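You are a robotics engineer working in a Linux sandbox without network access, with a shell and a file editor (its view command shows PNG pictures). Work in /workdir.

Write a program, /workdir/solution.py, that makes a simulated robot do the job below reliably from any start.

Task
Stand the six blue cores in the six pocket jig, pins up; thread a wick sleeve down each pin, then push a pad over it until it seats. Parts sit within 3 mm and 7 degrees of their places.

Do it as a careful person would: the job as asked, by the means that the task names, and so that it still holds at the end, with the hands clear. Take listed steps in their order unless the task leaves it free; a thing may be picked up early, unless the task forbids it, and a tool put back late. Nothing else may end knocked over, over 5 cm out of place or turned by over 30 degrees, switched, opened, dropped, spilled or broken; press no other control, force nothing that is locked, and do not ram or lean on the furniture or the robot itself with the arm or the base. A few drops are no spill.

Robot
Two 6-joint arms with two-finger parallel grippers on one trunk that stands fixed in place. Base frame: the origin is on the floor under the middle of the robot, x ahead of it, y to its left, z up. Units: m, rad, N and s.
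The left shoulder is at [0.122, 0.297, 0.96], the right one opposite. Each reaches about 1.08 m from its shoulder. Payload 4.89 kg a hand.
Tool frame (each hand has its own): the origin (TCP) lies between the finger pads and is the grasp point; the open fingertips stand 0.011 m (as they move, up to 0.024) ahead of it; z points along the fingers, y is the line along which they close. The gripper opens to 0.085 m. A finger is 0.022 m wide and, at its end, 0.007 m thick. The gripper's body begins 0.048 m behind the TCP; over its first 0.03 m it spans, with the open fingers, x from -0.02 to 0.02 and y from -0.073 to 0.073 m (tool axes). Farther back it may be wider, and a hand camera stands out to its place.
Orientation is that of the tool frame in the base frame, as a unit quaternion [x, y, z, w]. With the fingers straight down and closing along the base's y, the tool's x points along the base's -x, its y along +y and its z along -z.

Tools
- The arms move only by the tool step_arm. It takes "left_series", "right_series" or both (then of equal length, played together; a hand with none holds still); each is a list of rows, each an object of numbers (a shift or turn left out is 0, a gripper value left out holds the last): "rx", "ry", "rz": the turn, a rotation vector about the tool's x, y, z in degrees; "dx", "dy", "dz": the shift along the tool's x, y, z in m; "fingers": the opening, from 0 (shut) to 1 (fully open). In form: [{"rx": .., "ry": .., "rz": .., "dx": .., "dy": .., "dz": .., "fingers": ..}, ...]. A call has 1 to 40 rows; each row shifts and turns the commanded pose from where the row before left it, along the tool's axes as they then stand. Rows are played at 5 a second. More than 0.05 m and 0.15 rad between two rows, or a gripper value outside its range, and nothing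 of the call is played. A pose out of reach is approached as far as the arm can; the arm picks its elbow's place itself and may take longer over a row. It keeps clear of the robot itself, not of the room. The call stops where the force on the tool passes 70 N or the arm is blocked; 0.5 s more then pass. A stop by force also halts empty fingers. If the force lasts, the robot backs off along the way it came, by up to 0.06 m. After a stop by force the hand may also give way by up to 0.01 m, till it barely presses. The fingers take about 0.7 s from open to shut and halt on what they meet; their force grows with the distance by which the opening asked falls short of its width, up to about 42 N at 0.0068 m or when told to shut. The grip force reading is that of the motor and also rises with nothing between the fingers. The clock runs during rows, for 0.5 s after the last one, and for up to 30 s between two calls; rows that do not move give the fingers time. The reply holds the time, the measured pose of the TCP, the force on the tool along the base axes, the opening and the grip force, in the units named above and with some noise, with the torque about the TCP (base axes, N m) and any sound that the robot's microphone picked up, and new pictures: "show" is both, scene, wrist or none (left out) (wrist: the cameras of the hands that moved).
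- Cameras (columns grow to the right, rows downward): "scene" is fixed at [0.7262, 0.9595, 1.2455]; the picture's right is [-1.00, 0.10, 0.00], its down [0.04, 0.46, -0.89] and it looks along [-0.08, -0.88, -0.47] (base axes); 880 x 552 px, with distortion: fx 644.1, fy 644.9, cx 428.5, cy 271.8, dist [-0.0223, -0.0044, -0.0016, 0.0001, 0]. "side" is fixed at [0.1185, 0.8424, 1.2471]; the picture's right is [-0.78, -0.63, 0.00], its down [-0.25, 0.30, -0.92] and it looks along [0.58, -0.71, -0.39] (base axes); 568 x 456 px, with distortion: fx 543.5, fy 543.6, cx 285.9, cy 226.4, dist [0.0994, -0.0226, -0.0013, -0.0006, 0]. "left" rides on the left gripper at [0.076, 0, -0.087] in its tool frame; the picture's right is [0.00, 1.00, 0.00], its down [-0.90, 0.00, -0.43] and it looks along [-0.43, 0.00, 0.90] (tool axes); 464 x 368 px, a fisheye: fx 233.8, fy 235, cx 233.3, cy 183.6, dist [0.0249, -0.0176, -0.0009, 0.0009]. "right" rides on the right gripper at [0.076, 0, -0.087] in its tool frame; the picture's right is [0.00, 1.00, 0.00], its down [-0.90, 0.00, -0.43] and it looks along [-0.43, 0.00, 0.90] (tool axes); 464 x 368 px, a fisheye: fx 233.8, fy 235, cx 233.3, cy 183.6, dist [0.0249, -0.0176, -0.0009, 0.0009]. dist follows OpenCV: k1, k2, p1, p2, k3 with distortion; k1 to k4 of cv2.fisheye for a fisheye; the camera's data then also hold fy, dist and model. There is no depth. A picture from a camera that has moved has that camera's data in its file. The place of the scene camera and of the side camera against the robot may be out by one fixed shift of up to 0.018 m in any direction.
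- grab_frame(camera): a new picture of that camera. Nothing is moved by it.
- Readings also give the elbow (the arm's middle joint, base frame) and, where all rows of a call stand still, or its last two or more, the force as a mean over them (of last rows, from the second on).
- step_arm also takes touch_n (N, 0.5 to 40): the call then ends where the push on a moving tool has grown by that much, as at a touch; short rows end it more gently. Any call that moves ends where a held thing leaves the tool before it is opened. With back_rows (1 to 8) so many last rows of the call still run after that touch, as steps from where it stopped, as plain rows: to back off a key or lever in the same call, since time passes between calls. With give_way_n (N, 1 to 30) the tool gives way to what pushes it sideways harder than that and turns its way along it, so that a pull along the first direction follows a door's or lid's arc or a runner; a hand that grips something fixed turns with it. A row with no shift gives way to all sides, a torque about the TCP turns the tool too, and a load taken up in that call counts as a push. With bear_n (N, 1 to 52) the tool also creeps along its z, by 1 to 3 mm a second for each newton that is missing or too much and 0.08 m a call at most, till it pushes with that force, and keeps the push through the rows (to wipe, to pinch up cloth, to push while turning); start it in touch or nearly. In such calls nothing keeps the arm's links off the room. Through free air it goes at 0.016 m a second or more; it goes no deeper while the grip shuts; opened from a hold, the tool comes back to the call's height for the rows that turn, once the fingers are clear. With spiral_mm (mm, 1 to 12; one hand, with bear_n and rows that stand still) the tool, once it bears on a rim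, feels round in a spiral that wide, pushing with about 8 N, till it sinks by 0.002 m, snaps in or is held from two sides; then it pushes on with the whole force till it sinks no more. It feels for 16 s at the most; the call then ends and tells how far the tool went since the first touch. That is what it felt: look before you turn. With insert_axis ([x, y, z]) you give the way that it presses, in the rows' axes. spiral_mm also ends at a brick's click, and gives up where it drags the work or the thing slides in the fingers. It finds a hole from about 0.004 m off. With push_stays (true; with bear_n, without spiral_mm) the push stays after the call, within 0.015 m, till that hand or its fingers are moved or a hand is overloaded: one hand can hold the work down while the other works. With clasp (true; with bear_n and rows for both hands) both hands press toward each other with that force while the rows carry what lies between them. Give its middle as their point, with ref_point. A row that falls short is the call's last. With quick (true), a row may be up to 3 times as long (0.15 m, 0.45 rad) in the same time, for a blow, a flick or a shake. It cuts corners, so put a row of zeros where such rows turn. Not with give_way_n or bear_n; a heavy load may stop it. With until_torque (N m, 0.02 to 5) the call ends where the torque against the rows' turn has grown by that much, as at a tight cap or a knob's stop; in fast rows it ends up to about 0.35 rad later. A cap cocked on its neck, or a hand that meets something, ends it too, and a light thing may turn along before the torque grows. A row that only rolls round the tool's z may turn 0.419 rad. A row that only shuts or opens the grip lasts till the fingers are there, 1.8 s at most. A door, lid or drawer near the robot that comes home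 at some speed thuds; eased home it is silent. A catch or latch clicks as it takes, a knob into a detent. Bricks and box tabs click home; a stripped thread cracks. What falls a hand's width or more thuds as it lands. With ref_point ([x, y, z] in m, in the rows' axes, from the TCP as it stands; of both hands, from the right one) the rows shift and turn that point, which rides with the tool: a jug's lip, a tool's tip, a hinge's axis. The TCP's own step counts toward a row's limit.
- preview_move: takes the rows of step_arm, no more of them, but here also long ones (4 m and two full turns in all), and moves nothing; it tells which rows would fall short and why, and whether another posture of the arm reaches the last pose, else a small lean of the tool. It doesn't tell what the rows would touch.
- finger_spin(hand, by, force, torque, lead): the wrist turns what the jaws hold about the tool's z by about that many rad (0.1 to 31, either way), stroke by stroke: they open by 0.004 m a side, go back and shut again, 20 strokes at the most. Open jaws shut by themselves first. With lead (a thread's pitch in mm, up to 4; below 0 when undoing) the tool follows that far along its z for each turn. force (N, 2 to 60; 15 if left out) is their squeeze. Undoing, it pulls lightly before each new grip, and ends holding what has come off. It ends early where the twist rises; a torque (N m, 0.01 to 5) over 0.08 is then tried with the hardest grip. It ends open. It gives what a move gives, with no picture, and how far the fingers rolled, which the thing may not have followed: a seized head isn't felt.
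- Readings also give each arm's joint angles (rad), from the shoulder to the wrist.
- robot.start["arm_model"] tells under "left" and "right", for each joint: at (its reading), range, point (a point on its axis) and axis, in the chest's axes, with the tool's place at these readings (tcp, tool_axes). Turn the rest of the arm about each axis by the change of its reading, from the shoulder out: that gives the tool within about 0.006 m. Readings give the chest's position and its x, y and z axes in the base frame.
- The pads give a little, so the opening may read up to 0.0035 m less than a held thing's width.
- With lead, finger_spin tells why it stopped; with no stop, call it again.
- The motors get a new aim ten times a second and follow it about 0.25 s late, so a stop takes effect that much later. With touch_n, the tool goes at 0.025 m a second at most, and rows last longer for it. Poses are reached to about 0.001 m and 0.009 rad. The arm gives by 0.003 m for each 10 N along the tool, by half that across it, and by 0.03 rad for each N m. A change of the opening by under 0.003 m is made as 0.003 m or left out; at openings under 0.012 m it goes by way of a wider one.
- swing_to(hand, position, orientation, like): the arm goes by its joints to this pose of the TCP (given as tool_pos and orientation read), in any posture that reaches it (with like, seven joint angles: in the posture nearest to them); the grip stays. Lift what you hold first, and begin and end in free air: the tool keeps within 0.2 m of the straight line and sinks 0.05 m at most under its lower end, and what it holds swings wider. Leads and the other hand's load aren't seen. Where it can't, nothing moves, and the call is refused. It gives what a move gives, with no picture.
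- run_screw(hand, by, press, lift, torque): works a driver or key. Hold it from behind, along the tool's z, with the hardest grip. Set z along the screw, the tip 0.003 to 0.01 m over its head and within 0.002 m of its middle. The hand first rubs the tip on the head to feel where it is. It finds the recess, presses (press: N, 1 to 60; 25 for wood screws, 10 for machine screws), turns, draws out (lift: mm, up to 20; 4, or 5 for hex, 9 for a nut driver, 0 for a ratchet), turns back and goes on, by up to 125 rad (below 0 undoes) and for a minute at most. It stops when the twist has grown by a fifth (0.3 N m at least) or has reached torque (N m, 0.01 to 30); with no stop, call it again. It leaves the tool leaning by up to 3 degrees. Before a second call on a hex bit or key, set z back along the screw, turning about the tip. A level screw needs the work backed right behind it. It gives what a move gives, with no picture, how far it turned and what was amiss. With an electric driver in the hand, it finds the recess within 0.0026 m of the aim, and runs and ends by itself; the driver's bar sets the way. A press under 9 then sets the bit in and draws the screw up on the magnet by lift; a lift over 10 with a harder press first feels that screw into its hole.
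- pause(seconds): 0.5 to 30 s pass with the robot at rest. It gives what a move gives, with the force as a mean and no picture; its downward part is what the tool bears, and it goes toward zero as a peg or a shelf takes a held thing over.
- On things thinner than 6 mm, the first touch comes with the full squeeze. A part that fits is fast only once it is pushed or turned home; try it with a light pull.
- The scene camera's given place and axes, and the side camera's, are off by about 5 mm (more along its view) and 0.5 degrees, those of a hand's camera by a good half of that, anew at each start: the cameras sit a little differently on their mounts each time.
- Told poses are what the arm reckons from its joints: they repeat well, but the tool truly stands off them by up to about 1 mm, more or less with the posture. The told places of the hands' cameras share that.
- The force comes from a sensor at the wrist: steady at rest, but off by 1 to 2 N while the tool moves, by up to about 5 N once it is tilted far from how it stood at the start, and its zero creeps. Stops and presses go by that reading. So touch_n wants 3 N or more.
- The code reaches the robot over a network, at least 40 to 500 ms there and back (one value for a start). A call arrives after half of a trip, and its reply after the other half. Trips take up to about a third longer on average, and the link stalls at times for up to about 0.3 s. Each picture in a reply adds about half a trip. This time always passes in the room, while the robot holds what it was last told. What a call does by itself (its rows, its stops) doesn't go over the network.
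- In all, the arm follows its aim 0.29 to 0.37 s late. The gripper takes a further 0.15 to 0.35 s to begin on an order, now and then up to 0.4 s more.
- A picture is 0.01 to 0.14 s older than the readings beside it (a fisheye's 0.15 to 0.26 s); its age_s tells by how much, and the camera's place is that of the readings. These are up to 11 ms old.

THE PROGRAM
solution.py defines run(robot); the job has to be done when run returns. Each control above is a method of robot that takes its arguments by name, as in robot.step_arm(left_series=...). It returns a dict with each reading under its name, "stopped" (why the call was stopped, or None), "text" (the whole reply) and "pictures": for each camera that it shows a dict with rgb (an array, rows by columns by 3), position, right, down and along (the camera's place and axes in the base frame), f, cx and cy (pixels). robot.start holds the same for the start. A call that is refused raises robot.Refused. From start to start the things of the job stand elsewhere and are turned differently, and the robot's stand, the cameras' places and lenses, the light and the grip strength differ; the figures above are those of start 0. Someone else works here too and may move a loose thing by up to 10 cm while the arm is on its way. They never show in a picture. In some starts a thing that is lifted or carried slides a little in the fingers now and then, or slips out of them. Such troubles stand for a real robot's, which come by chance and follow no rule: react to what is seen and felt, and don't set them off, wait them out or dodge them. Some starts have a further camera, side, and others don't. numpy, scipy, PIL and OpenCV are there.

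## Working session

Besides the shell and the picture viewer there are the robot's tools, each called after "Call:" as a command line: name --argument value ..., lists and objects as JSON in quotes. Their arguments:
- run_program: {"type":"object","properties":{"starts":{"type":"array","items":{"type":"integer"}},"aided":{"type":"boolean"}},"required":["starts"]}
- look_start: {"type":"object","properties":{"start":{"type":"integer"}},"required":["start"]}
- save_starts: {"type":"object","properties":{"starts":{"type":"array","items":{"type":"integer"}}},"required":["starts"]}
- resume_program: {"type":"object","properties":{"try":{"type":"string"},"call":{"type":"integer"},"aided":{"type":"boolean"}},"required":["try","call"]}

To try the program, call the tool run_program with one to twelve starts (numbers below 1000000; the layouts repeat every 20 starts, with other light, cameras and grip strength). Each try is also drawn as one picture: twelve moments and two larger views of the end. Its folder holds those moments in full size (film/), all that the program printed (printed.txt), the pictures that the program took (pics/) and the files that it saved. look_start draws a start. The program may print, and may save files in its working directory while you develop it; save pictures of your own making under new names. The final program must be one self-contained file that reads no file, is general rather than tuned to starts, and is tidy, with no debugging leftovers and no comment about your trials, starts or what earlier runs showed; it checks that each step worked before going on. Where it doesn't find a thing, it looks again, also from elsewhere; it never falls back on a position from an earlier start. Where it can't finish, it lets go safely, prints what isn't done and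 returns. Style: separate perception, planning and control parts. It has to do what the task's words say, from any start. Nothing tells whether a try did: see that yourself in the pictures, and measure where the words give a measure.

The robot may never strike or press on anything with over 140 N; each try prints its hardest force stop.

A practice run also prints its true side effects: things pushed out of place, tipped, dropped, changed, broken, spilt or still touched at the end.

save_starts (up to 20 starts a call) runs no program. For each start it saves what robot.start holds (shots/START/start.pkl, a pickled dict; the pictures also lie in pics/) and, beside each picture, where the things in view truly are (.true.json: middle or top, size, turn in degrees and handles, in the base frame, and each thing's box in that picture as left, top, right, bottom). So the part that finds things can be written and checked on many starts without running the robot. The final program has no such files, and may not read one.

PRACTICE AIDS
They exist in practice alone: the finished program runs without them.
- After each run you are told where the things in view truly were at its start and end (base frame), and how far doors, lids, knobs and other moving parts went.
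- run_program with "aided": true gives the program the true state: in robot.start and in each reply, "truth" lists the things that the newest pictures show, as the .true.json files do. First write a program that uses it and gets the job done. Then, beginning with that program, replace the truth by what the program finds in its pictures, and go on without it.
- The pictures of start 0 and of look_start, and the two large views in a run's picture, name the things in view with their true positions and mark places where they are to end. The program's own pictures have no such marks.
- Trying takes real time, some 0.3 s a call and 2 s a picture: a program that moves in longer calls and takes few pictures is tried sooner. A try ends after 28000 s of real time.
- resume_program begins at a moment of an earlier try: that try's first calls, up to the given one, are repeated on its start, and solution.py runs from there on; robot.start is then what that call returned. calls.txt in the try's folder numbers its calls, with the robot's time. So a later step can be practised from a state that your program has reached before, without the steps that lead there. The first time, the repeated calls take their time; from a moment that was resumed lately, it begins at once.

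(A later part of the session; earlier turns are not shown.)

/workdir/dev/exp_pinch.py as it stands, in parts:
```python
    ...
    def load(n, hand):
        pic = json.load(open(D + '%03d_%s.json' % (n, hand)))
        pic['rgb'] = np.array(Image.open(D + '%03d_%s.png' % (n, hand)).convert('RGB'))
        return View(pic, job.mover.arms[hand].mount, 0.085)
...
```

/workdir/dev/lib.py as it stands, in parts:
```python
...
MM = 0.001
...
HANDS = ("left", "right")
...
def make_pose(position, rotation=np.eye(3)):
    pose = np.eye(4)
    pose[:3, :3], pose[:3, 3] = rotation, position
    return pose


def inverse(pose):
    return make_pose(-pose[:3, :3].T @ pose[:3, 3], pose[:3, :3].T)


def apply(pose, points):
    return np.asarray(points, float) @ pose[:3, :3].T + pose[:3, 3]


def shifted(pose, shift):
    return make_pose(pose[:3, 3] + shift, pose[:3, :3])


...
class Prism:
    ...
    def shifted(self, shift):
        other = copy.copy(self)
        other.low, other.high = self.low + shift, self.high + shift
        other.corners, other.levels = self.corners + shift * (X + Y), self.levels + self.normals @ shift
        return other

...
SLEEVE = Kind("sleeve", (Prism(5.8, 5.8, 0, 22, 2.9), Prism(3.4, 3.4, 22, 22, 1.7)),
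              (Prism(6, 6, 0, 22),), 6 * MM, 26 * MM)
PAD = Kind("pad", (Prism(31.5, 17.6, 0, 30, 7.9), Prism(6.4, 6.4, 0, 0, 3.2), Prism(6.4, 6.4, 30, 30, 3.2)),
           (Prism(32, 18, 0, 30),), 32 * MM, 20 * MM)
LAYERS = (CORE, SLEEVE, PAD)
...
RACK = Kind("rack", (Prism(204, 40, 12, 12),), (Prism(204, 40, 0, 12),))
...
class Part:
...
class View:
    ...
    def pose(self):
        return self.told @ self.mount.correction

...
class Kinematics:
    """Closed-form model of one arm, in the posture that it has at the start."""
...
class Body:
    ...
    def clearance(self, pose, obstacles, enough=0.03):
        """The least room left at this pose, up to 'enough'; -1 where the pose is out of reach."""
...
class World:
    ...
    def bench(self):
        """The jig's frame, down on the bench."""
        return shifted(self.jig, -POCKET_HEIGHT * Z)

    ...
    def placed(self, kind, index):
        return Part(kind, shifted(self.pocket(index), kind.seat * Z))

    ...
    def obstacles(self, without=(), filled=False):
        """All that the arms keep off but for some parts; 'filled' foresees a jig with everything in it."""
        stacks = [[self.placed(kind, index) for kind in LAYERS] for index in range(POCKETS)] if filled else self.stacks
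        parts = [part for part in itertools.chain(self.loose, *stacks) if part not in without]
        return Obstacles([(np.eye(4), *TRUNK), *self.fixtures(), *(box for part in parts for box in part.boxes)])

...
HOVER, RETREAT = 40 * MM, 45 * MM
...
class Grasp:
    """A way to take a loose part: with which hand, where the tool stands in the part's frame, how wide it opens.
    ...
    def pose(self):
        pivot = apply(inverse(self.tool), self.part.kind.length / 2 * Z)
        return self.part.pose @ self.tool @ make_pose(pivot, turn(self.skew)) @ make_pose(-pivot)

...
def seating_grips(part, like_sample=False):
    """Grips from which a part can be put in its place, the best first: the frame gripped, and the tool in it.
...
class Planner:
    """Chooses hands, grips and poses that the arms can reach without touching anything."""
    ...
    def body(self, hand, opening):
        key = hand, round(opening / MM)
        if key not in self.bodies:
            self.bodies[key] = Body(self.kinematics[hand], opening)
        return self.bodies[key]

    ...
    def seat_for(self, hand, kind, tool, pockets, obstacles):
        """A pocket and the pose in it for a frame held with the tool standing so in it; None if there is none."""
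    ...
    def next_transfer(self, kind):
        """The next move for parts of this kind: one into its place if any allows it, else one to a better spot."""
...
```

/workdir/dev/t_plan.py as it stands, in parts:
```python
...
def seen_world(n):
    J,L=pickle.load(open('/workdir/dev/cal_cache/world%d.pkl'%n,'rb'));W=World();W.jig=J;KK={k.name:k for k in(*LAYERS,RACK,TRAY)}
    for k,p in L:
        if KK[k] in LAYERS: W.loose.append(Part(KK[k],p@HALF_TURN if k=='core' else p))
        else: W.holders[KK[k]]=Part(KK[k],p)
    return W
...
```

```bash
cd /workdir; cat src/62_handler.py; cat dev/t_hem2.py; cat src/31_hand.py
```

```text
class Handler:
    """Takes parts, carries them and puts them down or in place, and checks each of these steps."""

    NUDGES = np.array([(0, 0, 0), (0, 0, 0), (0, 1.5, 0), (0, -1.5, 0), (1.5, 0, 0), (-1.5, 0, 0)]) * MM
    ENTERED = {CORE: -2 * MM, SLEEVE: 52 * MM, PAD: 56.5 * MM}      # a foot below this height has found its way in
    THREADED = 54 * MM
    PAST_FLANGE = 40 * MM      # an opening at which the fingers rise clear of a standing core
    FELT = 0.35        # N of grip force

    def __init__(self, world, planner, mover, scout):
        self.world, self.planner, self.mover, self.scout = world, planner, mover, scout

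    def transfer(self, transfer):
        """Carry out a transfer. If that fails with the part in the hand, the part is laid down again."""
        grasp, arm = transfer.grasp, self.mover.arms[transfer.grasp.hand]
        kind = grasp.part.kind
        trace("transfer", kind.name, grasp.hand, transfer.pocket, apply(inverse(self.world.bench), grasp.part.middle) * 1000, "tool z", grasp.pose[:3, 2], "x", grasp.pose[:3, 0], grasp.width * 1000, grasp.opening * 1000, np.degrees(grasp.skew), grasp.overhung)
        try:
            self.take(arm, transfer)
            if transfer.pocket is None:
                self.lay(arm, transfer.goal, grasp.opening)
            else:
                self.seat(arm, transfer)
        except Trouble:
            if arm.load:
                self.planner.failed.append(grasp.pose)
                self.put_back(arm, transfer)
            raise
        if transfer.pocket is not None:
            self.settle(kind, transfer.pocket)

    def take(self, arm, transfer):
        """Make sure that the part is still there, grip it and lift it."""
        grasp, part, up = transfer.grasp, transfer.grasp.part, transfer.grasp.way_out
        trace_tag("hover", part.kind.name)
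        view = self.mover.go(arm.name, shifted(grasp.pose, HOVER * up), grasp.opening, look=True)
        if not self.scout.confirm(part, view):
            self.planner.failed.append(grasp.pose)
            raise Trouble(f"a {part.kind.name} seems to have moved")
        left = arm.lower(grasp.pose, 6, 3 * MM, up)
        trace("  down", (arm.pose - grasp.pose)[:3, 3] * 1000)
        if left > 3 * MM or not self.close_on(arm, grasp, 3.5 * MM if transfer.pocket is None else 2 * MM):
            self.planner.failed.append(grasp.pose)
            part.inspected = False
            arm.grip(grasp.opening)
            arm.shift((HOVER - left) * up)
            raise Trouble(f"the fingers did not get a good hold of a {part.kind.name}")
        self.world.loose.remove(part)
        off_aim = (grasp.pose - arm.pose)[:3, 3] @ arm.pose[:3, :3]
        arm.load = Part(part.kind, shifted(transfer.held, off_aim * (X + Z)))
        trace_tag("lifted", part.kind.name)
        over = shifted(arm.pose, HOVER * up)
        if arm.play(straight(arm.pose, over, 0.012)):
            self.check_hold(arm)
            arm.follow(straight(arm.pose, over, 0.012))
        if part.kind is PAD:
            self.check_hold(arm)

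    def close_on(self, arm, grasp, squeeze):
        """Shut the fingers on a part. A pad is squeezed by no more than that, so that its bore stays round."""
        if grasp.part.kind is not PAD:
            return min(grasp.width, grasp.part.kind.width) - 1.8 * MM < arm.grip(0.0) < grasp.width + MM
        asked = aim = grasp.width - squeeze
        highest = 3 * MM if any(grasp.skew) else 1.2 * MM
        for _ in range(3):
            miss = arm.grip(asked) - aim
            trace("  pad width", asked * 1000, arm.opening * 1000)
            if -1.7 * MM < miss < highest:
                return True
            asked -= 0.7 * miss
            arm.grip(grasp.opening)
        return False

    def check_hold(self, arm, view=None):
        """Measure how the part sits in the fingers and return whether it showed well; raises if it is gone."""
        load = arm.load
        if arm.opening > PIN_WIDTH / 3:
            pose, support = measure_held(view or arm.look(), load)
            trace("  held", TRACE["held"], (pose - load.pose)[:3, 3] * 1000, arm.opening * 1000, truth_off(load.kind, arm.pose @ pose))
            if support > FAINT_FIT:
                load.pose = pose
            if support > CLEAR_FIT or load.kind is not PAD or self.feels_pad(arm):
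                return support > FAINT_FIT
        arm.load = None
        raise Surprise(f"a {load.kind.name} has slipped out of the {arm.name} hand", arm.pose[:3, 3])

    def feels_pad(self, arm):
        """Whether a pad bears on the fingers, at least once they have closed a little more."""
        if arm.reading("gripper_force") < self.FELT:
            arm.grip(PAD.width - 6 * MM)
            trace("  squeeze", arm.opening * 1000, arm.reading("gripper_force"))
        return arm.reading("gripper_force") > self.FELT

    def carry(self, arm, pose):
        """Bring the held part to a pose and return a picture from there, in which its hold has been checked."""
        for _ in range(4):
            try:
                view = self.mover.go(arm.name, pose @ inverse(arm.load.pose), look=True)
            except Slip:
                self.check_hold(arm)
            else:
                self.check_hold(arm, view)
                return view
        raise Trouble(f"the {arm.load.kind.name} does not stay still in the fingers")

    def lay(self, arm, goal, opening):
        """Set the held part down on the bench."""
        trace_tag("lay", arm.load.kind.name)
        self.carry(arm, shifted(goal, HOVER * Z))
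        left = arm.lower(goal @ inverse(arm.load.pose), 4, 3 * MM)
        trace("  laid", left * 1000)
        if left > 8 * MM:
            self.planner.blocked.append(Part(arm.load.kind, goal).middle)
            raise Surprise(f"the {arm.load.kind.name} met something on its way down", self.planner.blocked[-1])
        self.let_go(arm, opening)

    def let_go(self, arm, opening):
        part = Part(arm.load.kind, arm.pose @ arm.load.pose)
        self.world.loose.append(part)
        arm.grip(max(opening, self.PAST_FLANGE) if part.kind is CORE and part.upright else opening)
        arm.load = None
        arm.shift(HOVER * Z)

    def put_back(self, arm, transfer):
        """Lay the held part where it came from, or else on a free spot, or else on what is under it."""
        grasp = transfer.grasp
        origin = grasp.part.pose @ grasp.tool @ transfer.held
        spots = self.planner.free_spots(grasp.part.middle, self.world.obstacles())[:2]
        floor = np.array([*grasp.part.middle[:2], self.world.floor_under(grasp.part.middle)])
        for goal in [origin] + [shifted(origin, spot - floor) for spot in spots]:
            try:
                return self.lay(arm, goal, grasp.opening)
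            except Trouble:
                if not arm.load:
                    raise
        arm.lower(shifted(arm.pose, (self.world.bench - arm.pose)[2, 3] * Z), 4)
        self.let_go(arm, grasp.opening)

    def seat(self, arm, transfer):
        """Put the held part in its pocket or over its pin, and draw the hand back.

        A part that slips out right over its place may well have fallen into it, so that counts as letting go.
        """
        kind, index = arm.load.kind, transfer.pocket
        try:
            self.guide_in(arm, transfer)
        except Surprise:
            if arm.load or pose_gap(arm.pose @ transfer.held, transfer.goal)[0] > 0.06:
                raise
        arm.grip(RELEASE_OPENING[kind])
        arm.load = None
        self.world.stacks[index].append(self.world.placed(kind, index))
        arm.shift(-RETREAT * arm.pose[:3, 2])

    def guide_in(self, arm, transfer):
        """Line the held part up by sight and lower it; where it meets an edge, lift it and try a little aside."""
        kind, index = arm.load.kind, transfer.pocket
        pocket = self.world.pocket(index)
        entry = shifted(transfer.goal, (ENTRY_HEIGHT[kind] - (transfer.goal - pocket)[2, 3]) * Z)
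        for nudge in self.NUDGES:
            trace_tag("entry", kind.name, index)
            view = self.carry(arm, entry)
            shift = self.scout.pocket_shift(view.behind(arm.load), index) + pocket[:3, :3] @ nudge
            if self.insert(arm, shifted(transfer.goal, shift), pocket[2, 3] + shift[2]):
                return
        raise Trouble(f"a {kind.name} did not go into pocket {index + 1}")

    def insert(self, arm, goal, rim):
        """Lower the held part towards its goal; returns whether it has found its way in."""
        load = arm.load
        if load.kind is PAD:
            trace_tag("threaded")
            arm.lower(shifted(goal, (rim + self.THREADED - goal[2, 3]) * Z) @ inverse(load.pose), 3, 3 * MM)
            if not self.check_hold(arm) or (arm.pose @ load.pose)[2, 3] - rim > self.ENTERED[PAD]:
                return False
        arm.lower(goal @ inverse(load.pose), 8 if load.kind is CORE else 3, 3 * MM)
        trace("  insert", (arm.pose @ load.pose - goal)[:3, 3] * 1000, arm.reading("ft_force"), arm.opening * 1000)
        return (arm.pose @ load.pose)[2, 3] - rim < self.ENTERED[load.kind]

    def settle(self, kind, index, pressed=False):
        """Make sure that the top part of a pocket sits in its place; square it and push it home as needed."""
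        stack, seat, squared = self.world.stacks[index], self.world.placed(kind, index), pressed
        for _ in range(5):
            if kind is PAD:
                stack[-1] = Part(kind, shifted(seat.pose, PAD.length * Z))
            part = self.scout.find_seated(kind, index)
            if part is None:
                stack.pop()
                raise Surprise(f"the {kind.name} is missing from pocket {index + 1}", seat.middle)
            height = (part.pose - seat.pose)[2, 3]
            stack[-1] = Part(kind, shifted(seat.pose, height * Z))
            yaw = self.scout.pad_yaw(index, part) if kind is PAD else 0.0
            if yaw is None or abs(yaw) > np.radians(6.5 if squared else 3) or (kind is PAD and height > 6 * MM):
                self.square(index, height, yaw)
                pressed, squared = False, True
            elif (height < 1.8 * MM and (pressed or kind is not PAD)) or self.press(kind, index):
                stack[-1] = replace(seat, inspected=True)
                return
        raise Trouble(f"the {kind.name} in pocket {index + 1} does not sit right")

    def square(self, index, height, yaw):
        """Take a pad on its pin lightly by its flats, turn it square and bring it down to its seat."""
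        opening = 36 * MM if yaw is None or height > 6 * MM else 26 * MM
        yaw_sets = [(side + np.degrees(yaw or 0.0), side) for side in (90, -90)]
        tips = PAD.seat + height + PAD.length - 12 * MM
        way = self.planner.over_pocket(index, tips, opening, yaw_sets, self.mover.hands)
        if way is None:
            raise Trouble(f"no hand reaches the pad in pocket {index + 1}")
        hand, (turned, square) = way
        arm, lean = self.mover.arms[hand], np.arccos(-square[2, 2])
        self.mover.go(hand, shifted(turned, HOVER * Z), opening)
        left = arm.lower(turned, 4)
        if left < 6 * MM:
            arm.grip(16.5 * MM * np.cos(lean) + 12 * MM * np.sin(lean))
            trace("  square", left * 1000, np.degrees(lean), arm.opening * 1000)
            arm.play(straight(arm.pose, square, 0.01, 0.08))
            if height > 6 * MM:
                arm.lower(shifted(square, (3 * MM - height) * Z), 4, 2 * MM)
            arm.grip(26 * MM)
        arm.follow(straight(arm.pose, shifted(arm.pose, ((turned - arm.pose)[2, 3] + HOVER) * Z), 0.015))

    def press(self, kind, index):
        """Push a core or pad home with a fingertip on either side of the pin; returns whether it reached its seat."""
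        opening, top = 8 * MM, kind.seat + (PAD.length if kind is PAD else FLANGE.high[2])
        way = self.planner.over_pocket(index, top, opening, [(0,), (180,)], self.mover.hands)
        if way is None:
            raise Trouble(f"no hand reaches pocket {index + 1}")
        hand, (home,) = way
        arm, pin_top = self.mover.arms[hand], CORE.seat + CORE.length
        home = shifted(home, FINGER_WIDTH / 2.6 * abs(home[2, 0]) * Z)
        over = shifted(home, (pin_top - top + 15 * MM) * Z)
        self.mover.go(hand, over, opening)
        arm.lower(shifted(home, 5 * MM * Z), 5)
        arm.lower(shifted(home, -18 * MM * Z), 16 if kind is PAD else 8, MM)
        left = (arm.pose - home)[2, 3]
        trace("  press", left * 1000, arm.reading("ft_force"), arm.opening * 1000)
        arm.follow(straight(arm.pose, over, 0.012))
        return abs(left) < 2.5 * MM
from t_hem import *
def sample2(W,kind,rng,mode):
    obs=W.obstacles()
    while True:
        yaw=rng.uniform(0,2*np.pi)
        if mode=='cab': spot=[rng.uniform(-0.04,0.25),rng.uniform(-0.21,-0.17),0]
        elif mode=='back': spot=[rng.uniform(-0.2,0.2),rng.uniform(-0.17,-0.03),0]
        elif mode=='near': spot=[(rng.integers(6)-2.5)*0.048+rng.normal()*0.035,rng.normal()*0.04,0]
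        spot=apply(W.bench,spot);fl=W.floor_under(spot)
        if fl>W.bench[2,3]+0.02: continue
        R=turn(Z*yaw)@turn(X*np.radians(FLAT_ATTITUDES[kind][0][0]))
        p=Part(kind,resting_pose(kind,R,kind.length/2*Z,spot,fl))
        pts=apply(p.pose,np.vstack([np.linspace(*s.vertices.reshape(2,-1,3),5).reshape(-1,3) for s in kind.looks]))
        if obs.distances(pts).min()>-0.0002: return p
if __name__=='__main__':
    kind={'s':SLEEVE,'p':PAD,'c':CORE}[sys.argv[1]];mode=sys.argv[2];N=int(sys.argv[3]);rng=np.random.default_rng(1);ways={};tm=0
    for k in range(N):
        n=k%20;W,P=setup(n,kind,rng);p=sample2(W,kind,rng,mode);W.loose.append(p);t0=time.time();T=P.next_transfer(kind);tm=max(tm,time.time()-t0)
        key='none' if T is None else 'direct' if T.pocket is not None else 'w%d%s'%(round(T.grasp.width*250)*4,'o'*T.grasp.overhung)
        if T:
            g=T.grasp;hov=shifted(g.pose,HOVER*g.way_out)
            if plan_path(Body(P.kinematics[g.hand],g.opening,None,0.3),Mover.PARKED[g.hand],hov,W.transit_obstacles()) is None: key='nopath'
        ways[key]=ways.get(key,0)+1
        if key in('none','nopath'):
            loc=inverse(W.bench)@p.pose
            print(n,key,'at',(apply(inverse(W.bench),p.middle)*1000).round(),'axis %.0f'%(np.degrees(np.arctan2(loc[1,2],loc[0,2]))%180),'jigx %.2f'%W.jig[0,3],flush=True)
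    print(sys.argv[1:],ways,'max time %.0f'%tm)

HOUSING_BOXES = 4
FINGER_WIDTH = 0.022


def fingertip(opening):
    """How far the fingertips stand ahead of the TCP."""
    return -0.028 + 0.91 * np.sqrt(0.05715 ** 2 - (opening / 2 - 0.0047) ** 2)


def hand_boxes(opening):
    """The gripper as boxes in the tool frame: fingers, links, palm, then the housings."""
    half, tip = opening / 2, fingertip(opening)
    boxes = []
    for side in (-1, 1):
        for x, inner, outer, back, front in (
                (0.011, half, half + 0.007, tip - 0.007, tip),
                (0.011, half, half + 0.0135, tip - 0.040, tip - 0.007),
                (0.014, half, half + 0.034, tip - 0.055, tip - 0.040),
                (0.019, min(half, 0.012), max(0.055, half + 0.033), -0.055, tip - 0.055),
                (0.019, 0.0, max(0.067, half + 0.030), -0.095, -0.055)):
            y = sorted((side * inner, side * outer))
            boxes.append(((-x, y[0], back), (x, y[1], front)))
    boxes.append(((-0.02, -0.025, -0.095), (0.02, 0.025, -0.048)))
    boxes.append(((-0.034, -0.034, -0.242), (0.034, 0.034, -0.097)))
    boxes.append(((-0.055, -0.017, -0.120), (-0.028, 0.017, -0.083)))
    boxes.append(((0.062, -0.017, -0.114), (0.096, 0.017, -0.083)))
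    return np.array(boxes)


def box_points(low, high, step):
    """Points on the surface of a box."""
    ticks = [np.linspace(a, b, 1 + max(1, int(np.ceil((b - a) / step)))) for a, b in zip(low, high)]
    points = np.stack(np.meshgrid(*ticks, indexing="ij"), -1).reshape(-1, 3)
    return points[((points == low) | (points == high)).any(axis=1)]
```

```bash
cd /workdir; cat dev/t_hem.py; cat dev/exp_job.py; cat src/60_scout.py
```

```text
import sys,time;sys.path.insert(0,'/workdir/dev')
from t_plan import *
def setup(n,kind,rng):
    W=seen_world(n);st=pickle.load(open('shots/%d/start.pkl'%n,'rb'));P=Planner(W,{h:Kinematics(st,h) for h in HANDS})
    free=rng.integers(6);L=LAYERS.index(kind)
    W.loose=[p for p in W.loose if LAYERS.index(p.kind)>L]
    W.stacks=[[W.placed(k,i) for k in LAYERS[:L+(i!=free)]] for i in range(6)]
    return W,P
def sample(W,kind,rng,hug):
    obs=W.obstacles()
    while True:
        spot=apply(W.bench,[rng.uniform(-0.3,0.3),rng.uniform(-0.07,0.16),0]);yaw=rng.uniform(0,2*np.pi)
        if hug:
            c=rng.integers(4);gap=rng.uniform(0,0.006)+kind.width/2;s=rng.choice([-1,1])
            F,half,lim=[(W.bench,0.030,0.15),(W.bench,0.030,0.15),(W.bench,0.014,0.14),(W.holders[RACK].pose,0.02,0.1)][c]
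            spot=apply(F,[rng.uniform(-lim,lim),s*(half+gap),0]);yaw=np.arctan2(F[1,0],F[0,0])+np.pi/2+rng.normal()*0.08
        fl=W.floor_under(spot)
        R=turn(Z*yaw)@turn(X*np.radians(FLAT_ATTITUDES[kind][0][0]))
        p=Part(kind,resting_pose(kind,R,kind.length/2*Z,spot,fl))
        pts=apply(p.pose,np.vstack([s.vertices for s in kind.looks]))
        if obs.distances(pts).min()>-0.0002: return p
def why(W,P,p):
    obs=W.obstacles();best=(-1,)
    for h in HANDS:
        for tool,w in shifting_grips(p,W.jig):
            g=Grasp(h,p,tool,w,w+0.005);c=min(P.body(h,g.opening).clearance(shifted(g.pose,z*Z),obs) for z in (0,0.012,HOVER))
            best=max(best,(c,h,w))
    return 'best %.1f'%(best[0]*1000),best[1:]
if __name__=='__main__':
    kind={'s':SLEEVE,'p':PAD,'c':CORE}[sys.argv[1]];hug=int(sys.argv[2]);rng=np.random.default_rng(int(sys.argv[4]) if len(sys.argv)>4 else 0);bad=0;N=int(sys.argv[3]);ways={}
    for k in range(N):
        n=k%20;W,P=setup(n,kind,rng);p=sample(W,kind,rng,hug);W.loose.append(p);t0=time.time();T=P.next_transfer(kind)
        key='none' if T is None else 'direct' if T.pocket is not None else 'w%d'%round(T.grasp.width*1000);ways[key]=ways.get(key,0)+1
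        if T is None:
            loc=inverse(W.bench)@p.pose;r=apply(inverse(W.holders[RACK].pose),p.middle)
            print(n,'at',(apply(inverse(W.bench),p.middle)*1000).round(),'axis %.0f'%(np.degrees(np.arctan2(loc[1,2],loc[0,2]))%180),'rack',(r[:2]*1000).round(),why(W,P,p),flush=True)
    print(sys.argv[1:],ways)
def run(robot):
    import pickle, traceback, time
    TRACE['file'] = open('trace.txt', 'w')
    job = Job(robot)
    step = job.mover.arms['left'].link.step
    def snap():
        W = job.world
        return dict(jig=W.jig, loose=[(p.kind.name, p.pose, p.inspected) for p in W.loose], holders=[(p.kind.name, p.pose) for p in W.holders.values()],
                    stacks=[[(p.kind.name, p.pose, p.inspected) for p in s] for s in W.stacks], load={h: a.load and (a.load.kind.name, a.load.pose.copy()) for h, a in job.mover.arms.items()}, active=job.mover.active)
    states = {}
    def logged(**k):
        states[TRACE['count']] = snap()
        return step(**k)
    job.mover.arms['left'].link.step = logged
    try:
        job.run()
    except Exception:
        trace('CRASH', traceback.format_exc())
        print(traceback.format_exc()[-600:])
    finally:
        trace('END cpu', time.process_time(), 'pictures', len(TRACE['views']))
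        pickle.dump(dict(views=TRACE['views'], states=states, start={k: v for k, v in robot.start.items() if k != 'truth'},
                         cal={h: (a.mount.nominal, a.mount.correction, job.world.jig) for h, a in job.mover.arms.items()}), open('log.pkl', 'wb'))


class Scout:
    """Takes the hand cameras to where they see well, and keeps the world up to date from their pictures."""

    # Ways to look, each a list of alternatives: the tool's yaw and tilt in degrees.
    ABOVE, SLANTED = [(0, 10), (0, 0), (0, -10), (0, -20)], [(0, -32)]
    FROM_RIGHT, FROM_LEFT = ([(70 * side, 0), (70 * side, -10), (55 * side, -10), (40 * side, -15)] for side in (1, -1))
    ROUNDS = [[[(yaw, -15), (yaw, 0), (0.7 * yaw, -15), (0.7 * yaw, -30), (0.4 * yaw, -30)] for yaw in yaws]
              for yaws in ((70, 0, -70), (95, 25, -45), (45, -25, -95))]
    # The spots of the bench that each hand looks over, in the jig's frame.
    STATIONS = {"left": ((-0.03, 0.04), (0.15, 0.04), (0.33, 0.04), (0.29, -0.07)),
                "right": ((-0.2, 0.04), (-0.38, 0.04), (-0.54, 0.04))}

    def __init__(self, world, planner, mover):
        self.world, self.planner, self.mover = world, planner, mover
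        self.surveys = self.misses = 0

    def look_at(self, point, distances, angles, lead, hands=None):
        """A picture of the point from the first of these viewpoints that a hand can get to, or None."""
        for hand in hands or self.mover.hands:
            arm = self.mover.arms[hand]
            poses = look_poses(arm.mount, point, distances, angles, lead)
            for pose in itertools.islice(self.planner.viewpoints(hand, arm.opening, poses), 3):
                with suppress(NoWay):
                    return self.mover.go(hand, pose, look=True)
        return None

    def look_round(self, point, distances, hands=None):
        """Pictures of a point from three sides, and from others after a miss."""
        views = (self.look_at(point, distances, angles, 0.2, hands) for angles in self.ROUNDS[self.misses % 3])
        return [view for view in views if view]

    def scan(self, hand, angles):
        """Pictures of one hand's side of the bench."""
        spots = (apply(self.world.bench, [*station, 0]) for station in self.STATIONS[hand])
        views = (self.look_at(spot, (0.27, 0.3, 0.33, 0.36), angles, 0.08, [hand]) for spot in spots)
        return [view for view in views if view]

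    def orient(self):
        """Find the jig, calibrate both cameras on it and take stock of the bench."""
        trace_tag("first")
        self.world.jig = None
        places = ((0.66, 0.22), (0.66, 0.0), (0.66, 0.4), (0.54, 0.1), (0.78, 0.1))
        sightings = (find_jig(self.mover.go("left", tool_pose([x, y, 1.02], 0, -20), look=True)) for x, y in places)
        self.world.jig = next((jig for jig in sightings if jig is not None), None)
        if self.world.jig is None:
            raise Trouble("the jig is nowhere to be seen")
        views, jigs = [], []
        for hand, along in (("left", 0.0), ("right", -0.06)):
            trace_tag("cal")
            middle = apply(self.world.jig, along * X)
            seen = [self.look_at(middle, (0.18, 0.2, 0.23, 0.26, 0.3), angles, 0.08, [hand])
                    for angles in (self.FROM_RIGHT, self.ABOVE, self.SLANTED, self.FROM_LEFT)]
            seen = [view for view in seen if view]
            jigs.append(calibrate(seen, self.world.jig) if len(seen) > 1 else None)
            if jigs[-1] is None:
                raise Trouble(f"the {hand} camera could not make out the jig")
            self.world.jig = jigs[-1]
            trace_tag("scan")
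            views += seen + self.scan(hand, self.ABOVE)
        mean = np.mean(jigs, axis=0)
        self.world.jig = jig_pose(mean[:3, 3], np.arctan2(mean[1, 0], mean[0, 0]))
        self.take_stock(views)

    def survey(self, spot=None):
        """Look over the whole bench again, each time from elsewhere, and closely about a spot."""
        views, angles = [], (self.ABOVE, self.FROM_RIGHT, self.FROM_LEFT)[self.surveys % 3]
        self.surveys += 1
        trace_tag("search")
        if spot is not None:
            views += self.look_round(np.array([*spot[:2], self.world.bench[2, 3]]), (0.2, 0.23, 0.27))
        for hand in self.mover.hands:
            views += self.scan(hand, angles + self.ABOVE)
        self.take_stock(views)

    def take_stock(self, views):
        """Find the holders and the loose parts in these pictures; where too many seem to show, look closer."""
        world, screens = self.world, self.world.furniture() + self.world.seated()
        high, low = (Overhead(views, world.jig, screens, height) for height in (14 * MM, 4 * MM))
        for kind, sign in ((RACK, 1), (TRAY, -1)):
            holder = high.find_holder(views, kind, sign)
            if holder:
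                world.holders[kind] = holder
        former, world.loose = world.loose, find_racked(views, world.holders[RACK]) if RACK in world.holders else []
        for kind, overheads in ((CORE, [high]), (PAD, [high]), (SLEEVE, [high, low])):
            lacking = max(0, world.wanted(kind) - len(world.parts(kind)))
            sources = [overhead.spots(*SIGNATURES[kind]) for overhead in overheads]
            sources.append(former_spots(kind, former, views))
            found = find_loose(kind, sources, views, world.floor_under, world.loose) if lacking else []
            if len(found) > lacking:
                found = list(itertools.islice(filter(self.inspect, found[:lacking + 6]), lacking))
            world.loose += found
        trace_stock(world)

    def inspect(self, part, hands=None):
        """Measure a loose part and its neighbours from close by; returns whether it is there."""
        trace_tag("inspect", part.kind.name)
        views = self.look_round(part.middle, (0.15, 0.17, 0.2, 0.24), hands or self.planner.hands_for(part.middle))
        neighbours = [other for other in self.world.loose if 0 < np.linalg.norm(other.middle - part.middle) < 0.065]
        for other in [part, *neighbours]:
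            near = best_views(views, other.middle)
            if other is part or (len(near) == 3 and not other.inspected):
                pose, support = fit_closely(other, near, self.world.floor_under(other.middle)) if near else (None, 0)
                trace("  inspect", other.kind.name, other is part, len(near), support, pose is not None and truth_off(other.kind, pose), TRACE.get("fit"))
                if support > (CLEAR_FIT if other.kind is PAD else FAINT_FIT):
                    other.pose, other.inspected = pose, True
        self.misses = 0 if part.inspected else self.misses + 1
        return part.inspected

    def confirm(self, part, view):
        """Whether a picture from over a part shows it where it was; if so, its place is refined."""
        pose, support = recheck(part, view)
        trace("  confirm", support, (pose - part.pose)[:3, 3] * 1000, truth_off(part.kind, pose))
        part.inspected = support > FAINT_FIT and np.linalg.norm(Part(part.kind, pose).middle - part.middle) < 3.3 * MM
        if part.inspected:
            part.pose = pose
        return part.inspected

    def pocket_shift(self, view, index):
        """By how much a pocket, or the pin in it, is off its believed place in this very picture."""
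        layers, believed = [len(stack) for stack in self.world.stacks], self.world.pocket(index)
        jig, _ = locate_jig(view, self.world.jig, layers)
        pocket = jig @ inverse(self.world.jig) @ believed
        trace("  jig", _, (pocket - believed)[:3, 3] * 1000)
        if layers[index]:
            pocket, _ = locate_pin(view, pocket, layers[index])
            trace("  pin", _, (pocket - believed)[:3, 3] * 1000)
        return (pocket - believed)[:3, 3]

    def find_seated(self, kind, index):
        """The part of this kind that stands in a pocket, as seen from the front; None if there is none."""
        trace_tag("seated", kind.name, index)
        pocket, views, part = self.world.pocket(index), [], None
        for yaw in (0, 35, -35):
            angles = [(yaw, -48), (yaw, -40), (yaw, -30)]
            view = self.look_at(apply(pocket, 30 * MM * Z), (0.12, 0.15, 0.18), angles, 0.3)
            if view is None:
                continue
            views.append(view)
            if kind is SLEEVE:
                evidence, even, sure = np.mean([sleeve_share(view, pocket) for view in views]), 0.5, 0.65
                pose = self.world.placed(kind, index).pose
            else:
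                (pose, evidence), even, sure = fit_seated(kind, views, pocket), 0.36, 0.4
            trace("  seated", kind.name, index, evidence, (pose - self.world.placed(kind, index).pose)[:3, 3] * 1000, truth_off(kind, pose))
            part = Part(kind, pose) if evidence > even else None
            if evidence > sure:
                break
        if not views:
            raise Trouble(f"pocket {index + 1} cannot be seen")
        return part

    def pad_yaw(self, index, pad):
        """By how much the pad on a pin is turned against its pocket; None if that cannot be made out."""
        trace_tag("yaw", index)
        pocket = self.world.pocket(index)
        for yaw in (0, 40):
            angles = [(yaw, -20), (yaw, -10), (yaw, -30)]
            view = self.look_at(apply(pad.pose, PAD.length * Z), (0.14, 0.16, 0.19), angles, 0.25)
            angle = pad_yaw(view, pocket, (pad.pose - pocket)[2, 3]) if view else None
            trace("  yaw", angle and np.degrees(angle), truth_off(PAD, pad.pose))
            if angle is not None:
                return angle
        return None
```

```bash
cd /workdir; cat > dev/t_stand.py <<'E'
from t_hem import *
rng=np.random.default_rng(0)
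W=seen_world(2);st=pickle.load(open('shots/2/start.pkl','rb'));P=Planner(W,{h:Kinematics(st,h) for h in HANDS})
W.loose=[p for p in W.loose if p.kind is PAD]
W.stacks=[[W.placed(k,i) for k in LAYERS[:1+(i!=0)]] for i in range(6)]
p=Part(SLEEVE,W.bench@make_pose(np.array([-118,42,0])*MM));W.loose.append(p)
print('rack',apply(inverse(W.holders[RACK].pose),p.middle)*1000)
T=P.next_transfer(SLEEVE);print(T)
obs=W.obstacles()
for h in HANDS:
  for fr,tool in seating_grips(p):
    g=Grasp(h,p,fr@tool,0.006,0.011)
    print(h,g.pose[:3,2].round(2),g.pose[:3,0].round(2),[round(1000*P.body(h,g.opening).clearance(shifted(g.pose,z*Z),obs),1) for z in (0,0.012,HOVER)], P.seat_for(h,SLEEVE,tool,[0],obs) is not None)
E
python3 dev/t_stand.py 2>&1 | head -60
```

```text
rack [-26.18 -27.27  11.  ]
None
left [ 0.  0. -1.] [-1.  0.  0.] [np.float64(-1.0), np.float64(2.7), np.float64(22.5)] True
left [ 0.  0. -1.] [-0.94 -0.34  0.  ] [np.float64(-1.0), np.float64(2.1), np.float64(19.1)] True
left [ 0.  0. -1.] [-0.94  0.34  0.  ] [np.float64(-1.0), np.float64(1.0), np.float64(17.4)] True
left [ 0.  0. -1.] [-0.71 -0.71  0.  ] [np.float64(-1.0), np.float64(1.6), np.float64(11.7)] True
left [ 0.  0. -1.] [-0.71  0.71  0.  ] [np.float64(-1.0), np.float64(1.6), np.float64(14.3)] True
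left [ 0.  0. -1.] [-0. -1.  0.] [np.float64(-1.0), np.float64(-0.6), np.float64(3.2)] True
left [ 0.  0. -1.] [-0.  1.  0.] [np.float64(-1.0), np.float64(-0.6), np.float64(3.2)] True
left [ 0.17  0.   -0.98] [-0.98 -0.   -0.17] [np.float64(-1.5), np.float64(3.1), np.float64(23.6)] True
left [ 0.16  0.06 -0.98] [-0.93 -0.34 -0.17] [np.float64(-1.5), np.float64(2.7), np.float64(20.3)] True
left [ 0.16 -0.06 -0.98] [-0.93  0.34 -0.17] [np.float64(-1.5), np.float64(2.7), np.float64(20.3)] True
left [ 0.12  0.12 -0.98] [-0.7  -0.7  -0.17] [np.float64(-1.5), np.float64(2.7), np.float64(18.5)] True
left [ 0.12 -0.12 -0.98] [-0.7   0.7  -0.17] [np.float64(-1.5), np.float64(2.7), np.float64(18.5)] True
left [ 0.    0.17 -0.98] [-0.   -0.98 -0.17] [np.float64(-1.5), np.float64(-0.7), np.float64(5.1)] True
left [ 0.   -0.17 -0.98] [ 0.    0.98 -0.17] [np.float64(-1.5), np.float64(-0.7), np.float64(5.1)] True
left [ 0.34  0.   -0.94] [-0.94  0.   -0.34] [np.float64(-2.0), np.float64(3.7), np.float64(25.4)] True
left [ 0.32  0.12 -0.94] [-0.88 -0.32 -0.34] [np.float64(-2.0), np.float64(3.3), np.float64(22.2)] True
left [ 0.32 -0.12 -0.94] [-0.88  0.32 -0.34] [np.float64(-2.0), np.float64(3.3), np.float64(22.2)] True
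left [ 0.24  0.24 -0.94] [-0.66 -0.66 -0.34] [np.float64(-2.0), np.float64(3.9), np.float64(20.4)] True
left [ 0.24 -0.24 -0.94] [-0.66  0.66 -0.34] [np.float64(-2.0), np.float64(2.9), np.float64(20.4)] True
left [ 0.    0.34 -0.94] [-0.   -0.94 -0.34] [np.float64(-2.0), np.float64(-0.7), np.float64(6.8)] True
left [ 0.   -0.34 -0.94] [ 0.    0.94 -0.34] [np.float64(-2.4), np.float64(-0.2), np.float64(8.2)] True
right [ 0.  0. -1.] [-1.  0.  0.] [np.float64(-1.0), np.float64(2.7), np.float64(22.5)] True
right [ 0.  0. -1.] [-0.94 -0.34  0.  ] [np.float64(-1.0), np.float64(2.1), np.float64(19.1)] True
right [ 0.  0. -1.] [-0.94  0.34  0.  ] [np.float64(-1.0), np.float64(1.0), np.float64(17.4)] True
right [ 0.  0. -1.] [-0.71 -0.71  0.  ] [np.float64(-1.0), np.float64(1.6), np.float64(11.7)] True
right [ 0.  0. -1.] [-0.71  0.71  0.  ] [np.float64(-1.0), np.float64(1.6), np.float64(14.3)] True
right [ 0.  0. -1.] [-0. -1.  0.] [np.float64(-1.0), np.float64(-0.6), np.float64(3.2)] True
right [ 0.  0. -1.] [-0.  1.  0.] [np.float64(-1.0), np.float64(-0.6), np.float64(3.2)] True
right [ 0.17  0.   -0.98] [-0.98 -0.   -0.17] [np.float64(-1.5), np.float64(3.1), np.float64(23.6)] True
right [ 0.16  0.06 -0.98] [-0.93 -0.34 -0.17] [np.float64(-1.5), np.float64(2.7), np.float64(20.3)] True
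right [ 0.16 -0.06 -0.98] [-0.93  0.34 -0.17] [np.float64(-1.5), np.float64(2.7), np.float64(20.3)] True
right [ 0.12  0.12 -0.98] [-0.7  -0.7  -0.17] [np.float64(-1.5), np.float64(2.7), np.float64(18.5)] True
right [ 0.12 -0.12 -0.98] [-0.7   0.7  -0.17] [np.float64(-1.5), np.float64(2.7), np.float64(18.5)] True
right [ 0.    0.17 -0.98] [-0.   -0.98 -0.17] [np.float64(-1.5), np.float64(-0.7), np.float64(5.1)] True
right [ 0.   -0.17 -0.98] [ 0.    0.98 -0.17] [np.float64(-1.5), np.float64(-0.7), np.float64(5.1)] True
right [ 0.34  0.   -0.94] [-0.94  0.   -0.34] [np.float64(-2.0), np.float64(3.7), np.float64(25.4)] True
right [ 0.32  0.12 -0.94] [-0.88 -0.32 -0.34] [np.float64(-2.0), np.float64(3.3), np.float64(22.2)] True
right [ 0.32 -0.12 -0.94] [-0.88  0.32 -0.34] [np.float64(-2.0), np.float64(3.3), np.float64(22.2)] True
right [ 0.24  0.24 -0.94] [-0.66 -0.66 -0.34] [np.float64(-2.0), np.float64(3.9), np.float64(20.4)] True
right [ 0.24 -0.24 -0.94] [-0.66  0.66 -0.34] [np.float64(-2.0), np.float64(2.9), np.float64(20.4)] True
right [ 0.    0.34 -0.94] [-0.   -0.94 -0.34] [np.float64(-2.0), np.float64(-0.7), np.float64(6.8)] True
right [ 0.   -0.34 -0.94] [ 0.    0.94 -0.34] [np.float64(-2.4), np.float64(-0.2), np.float64(8.2)] True
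```

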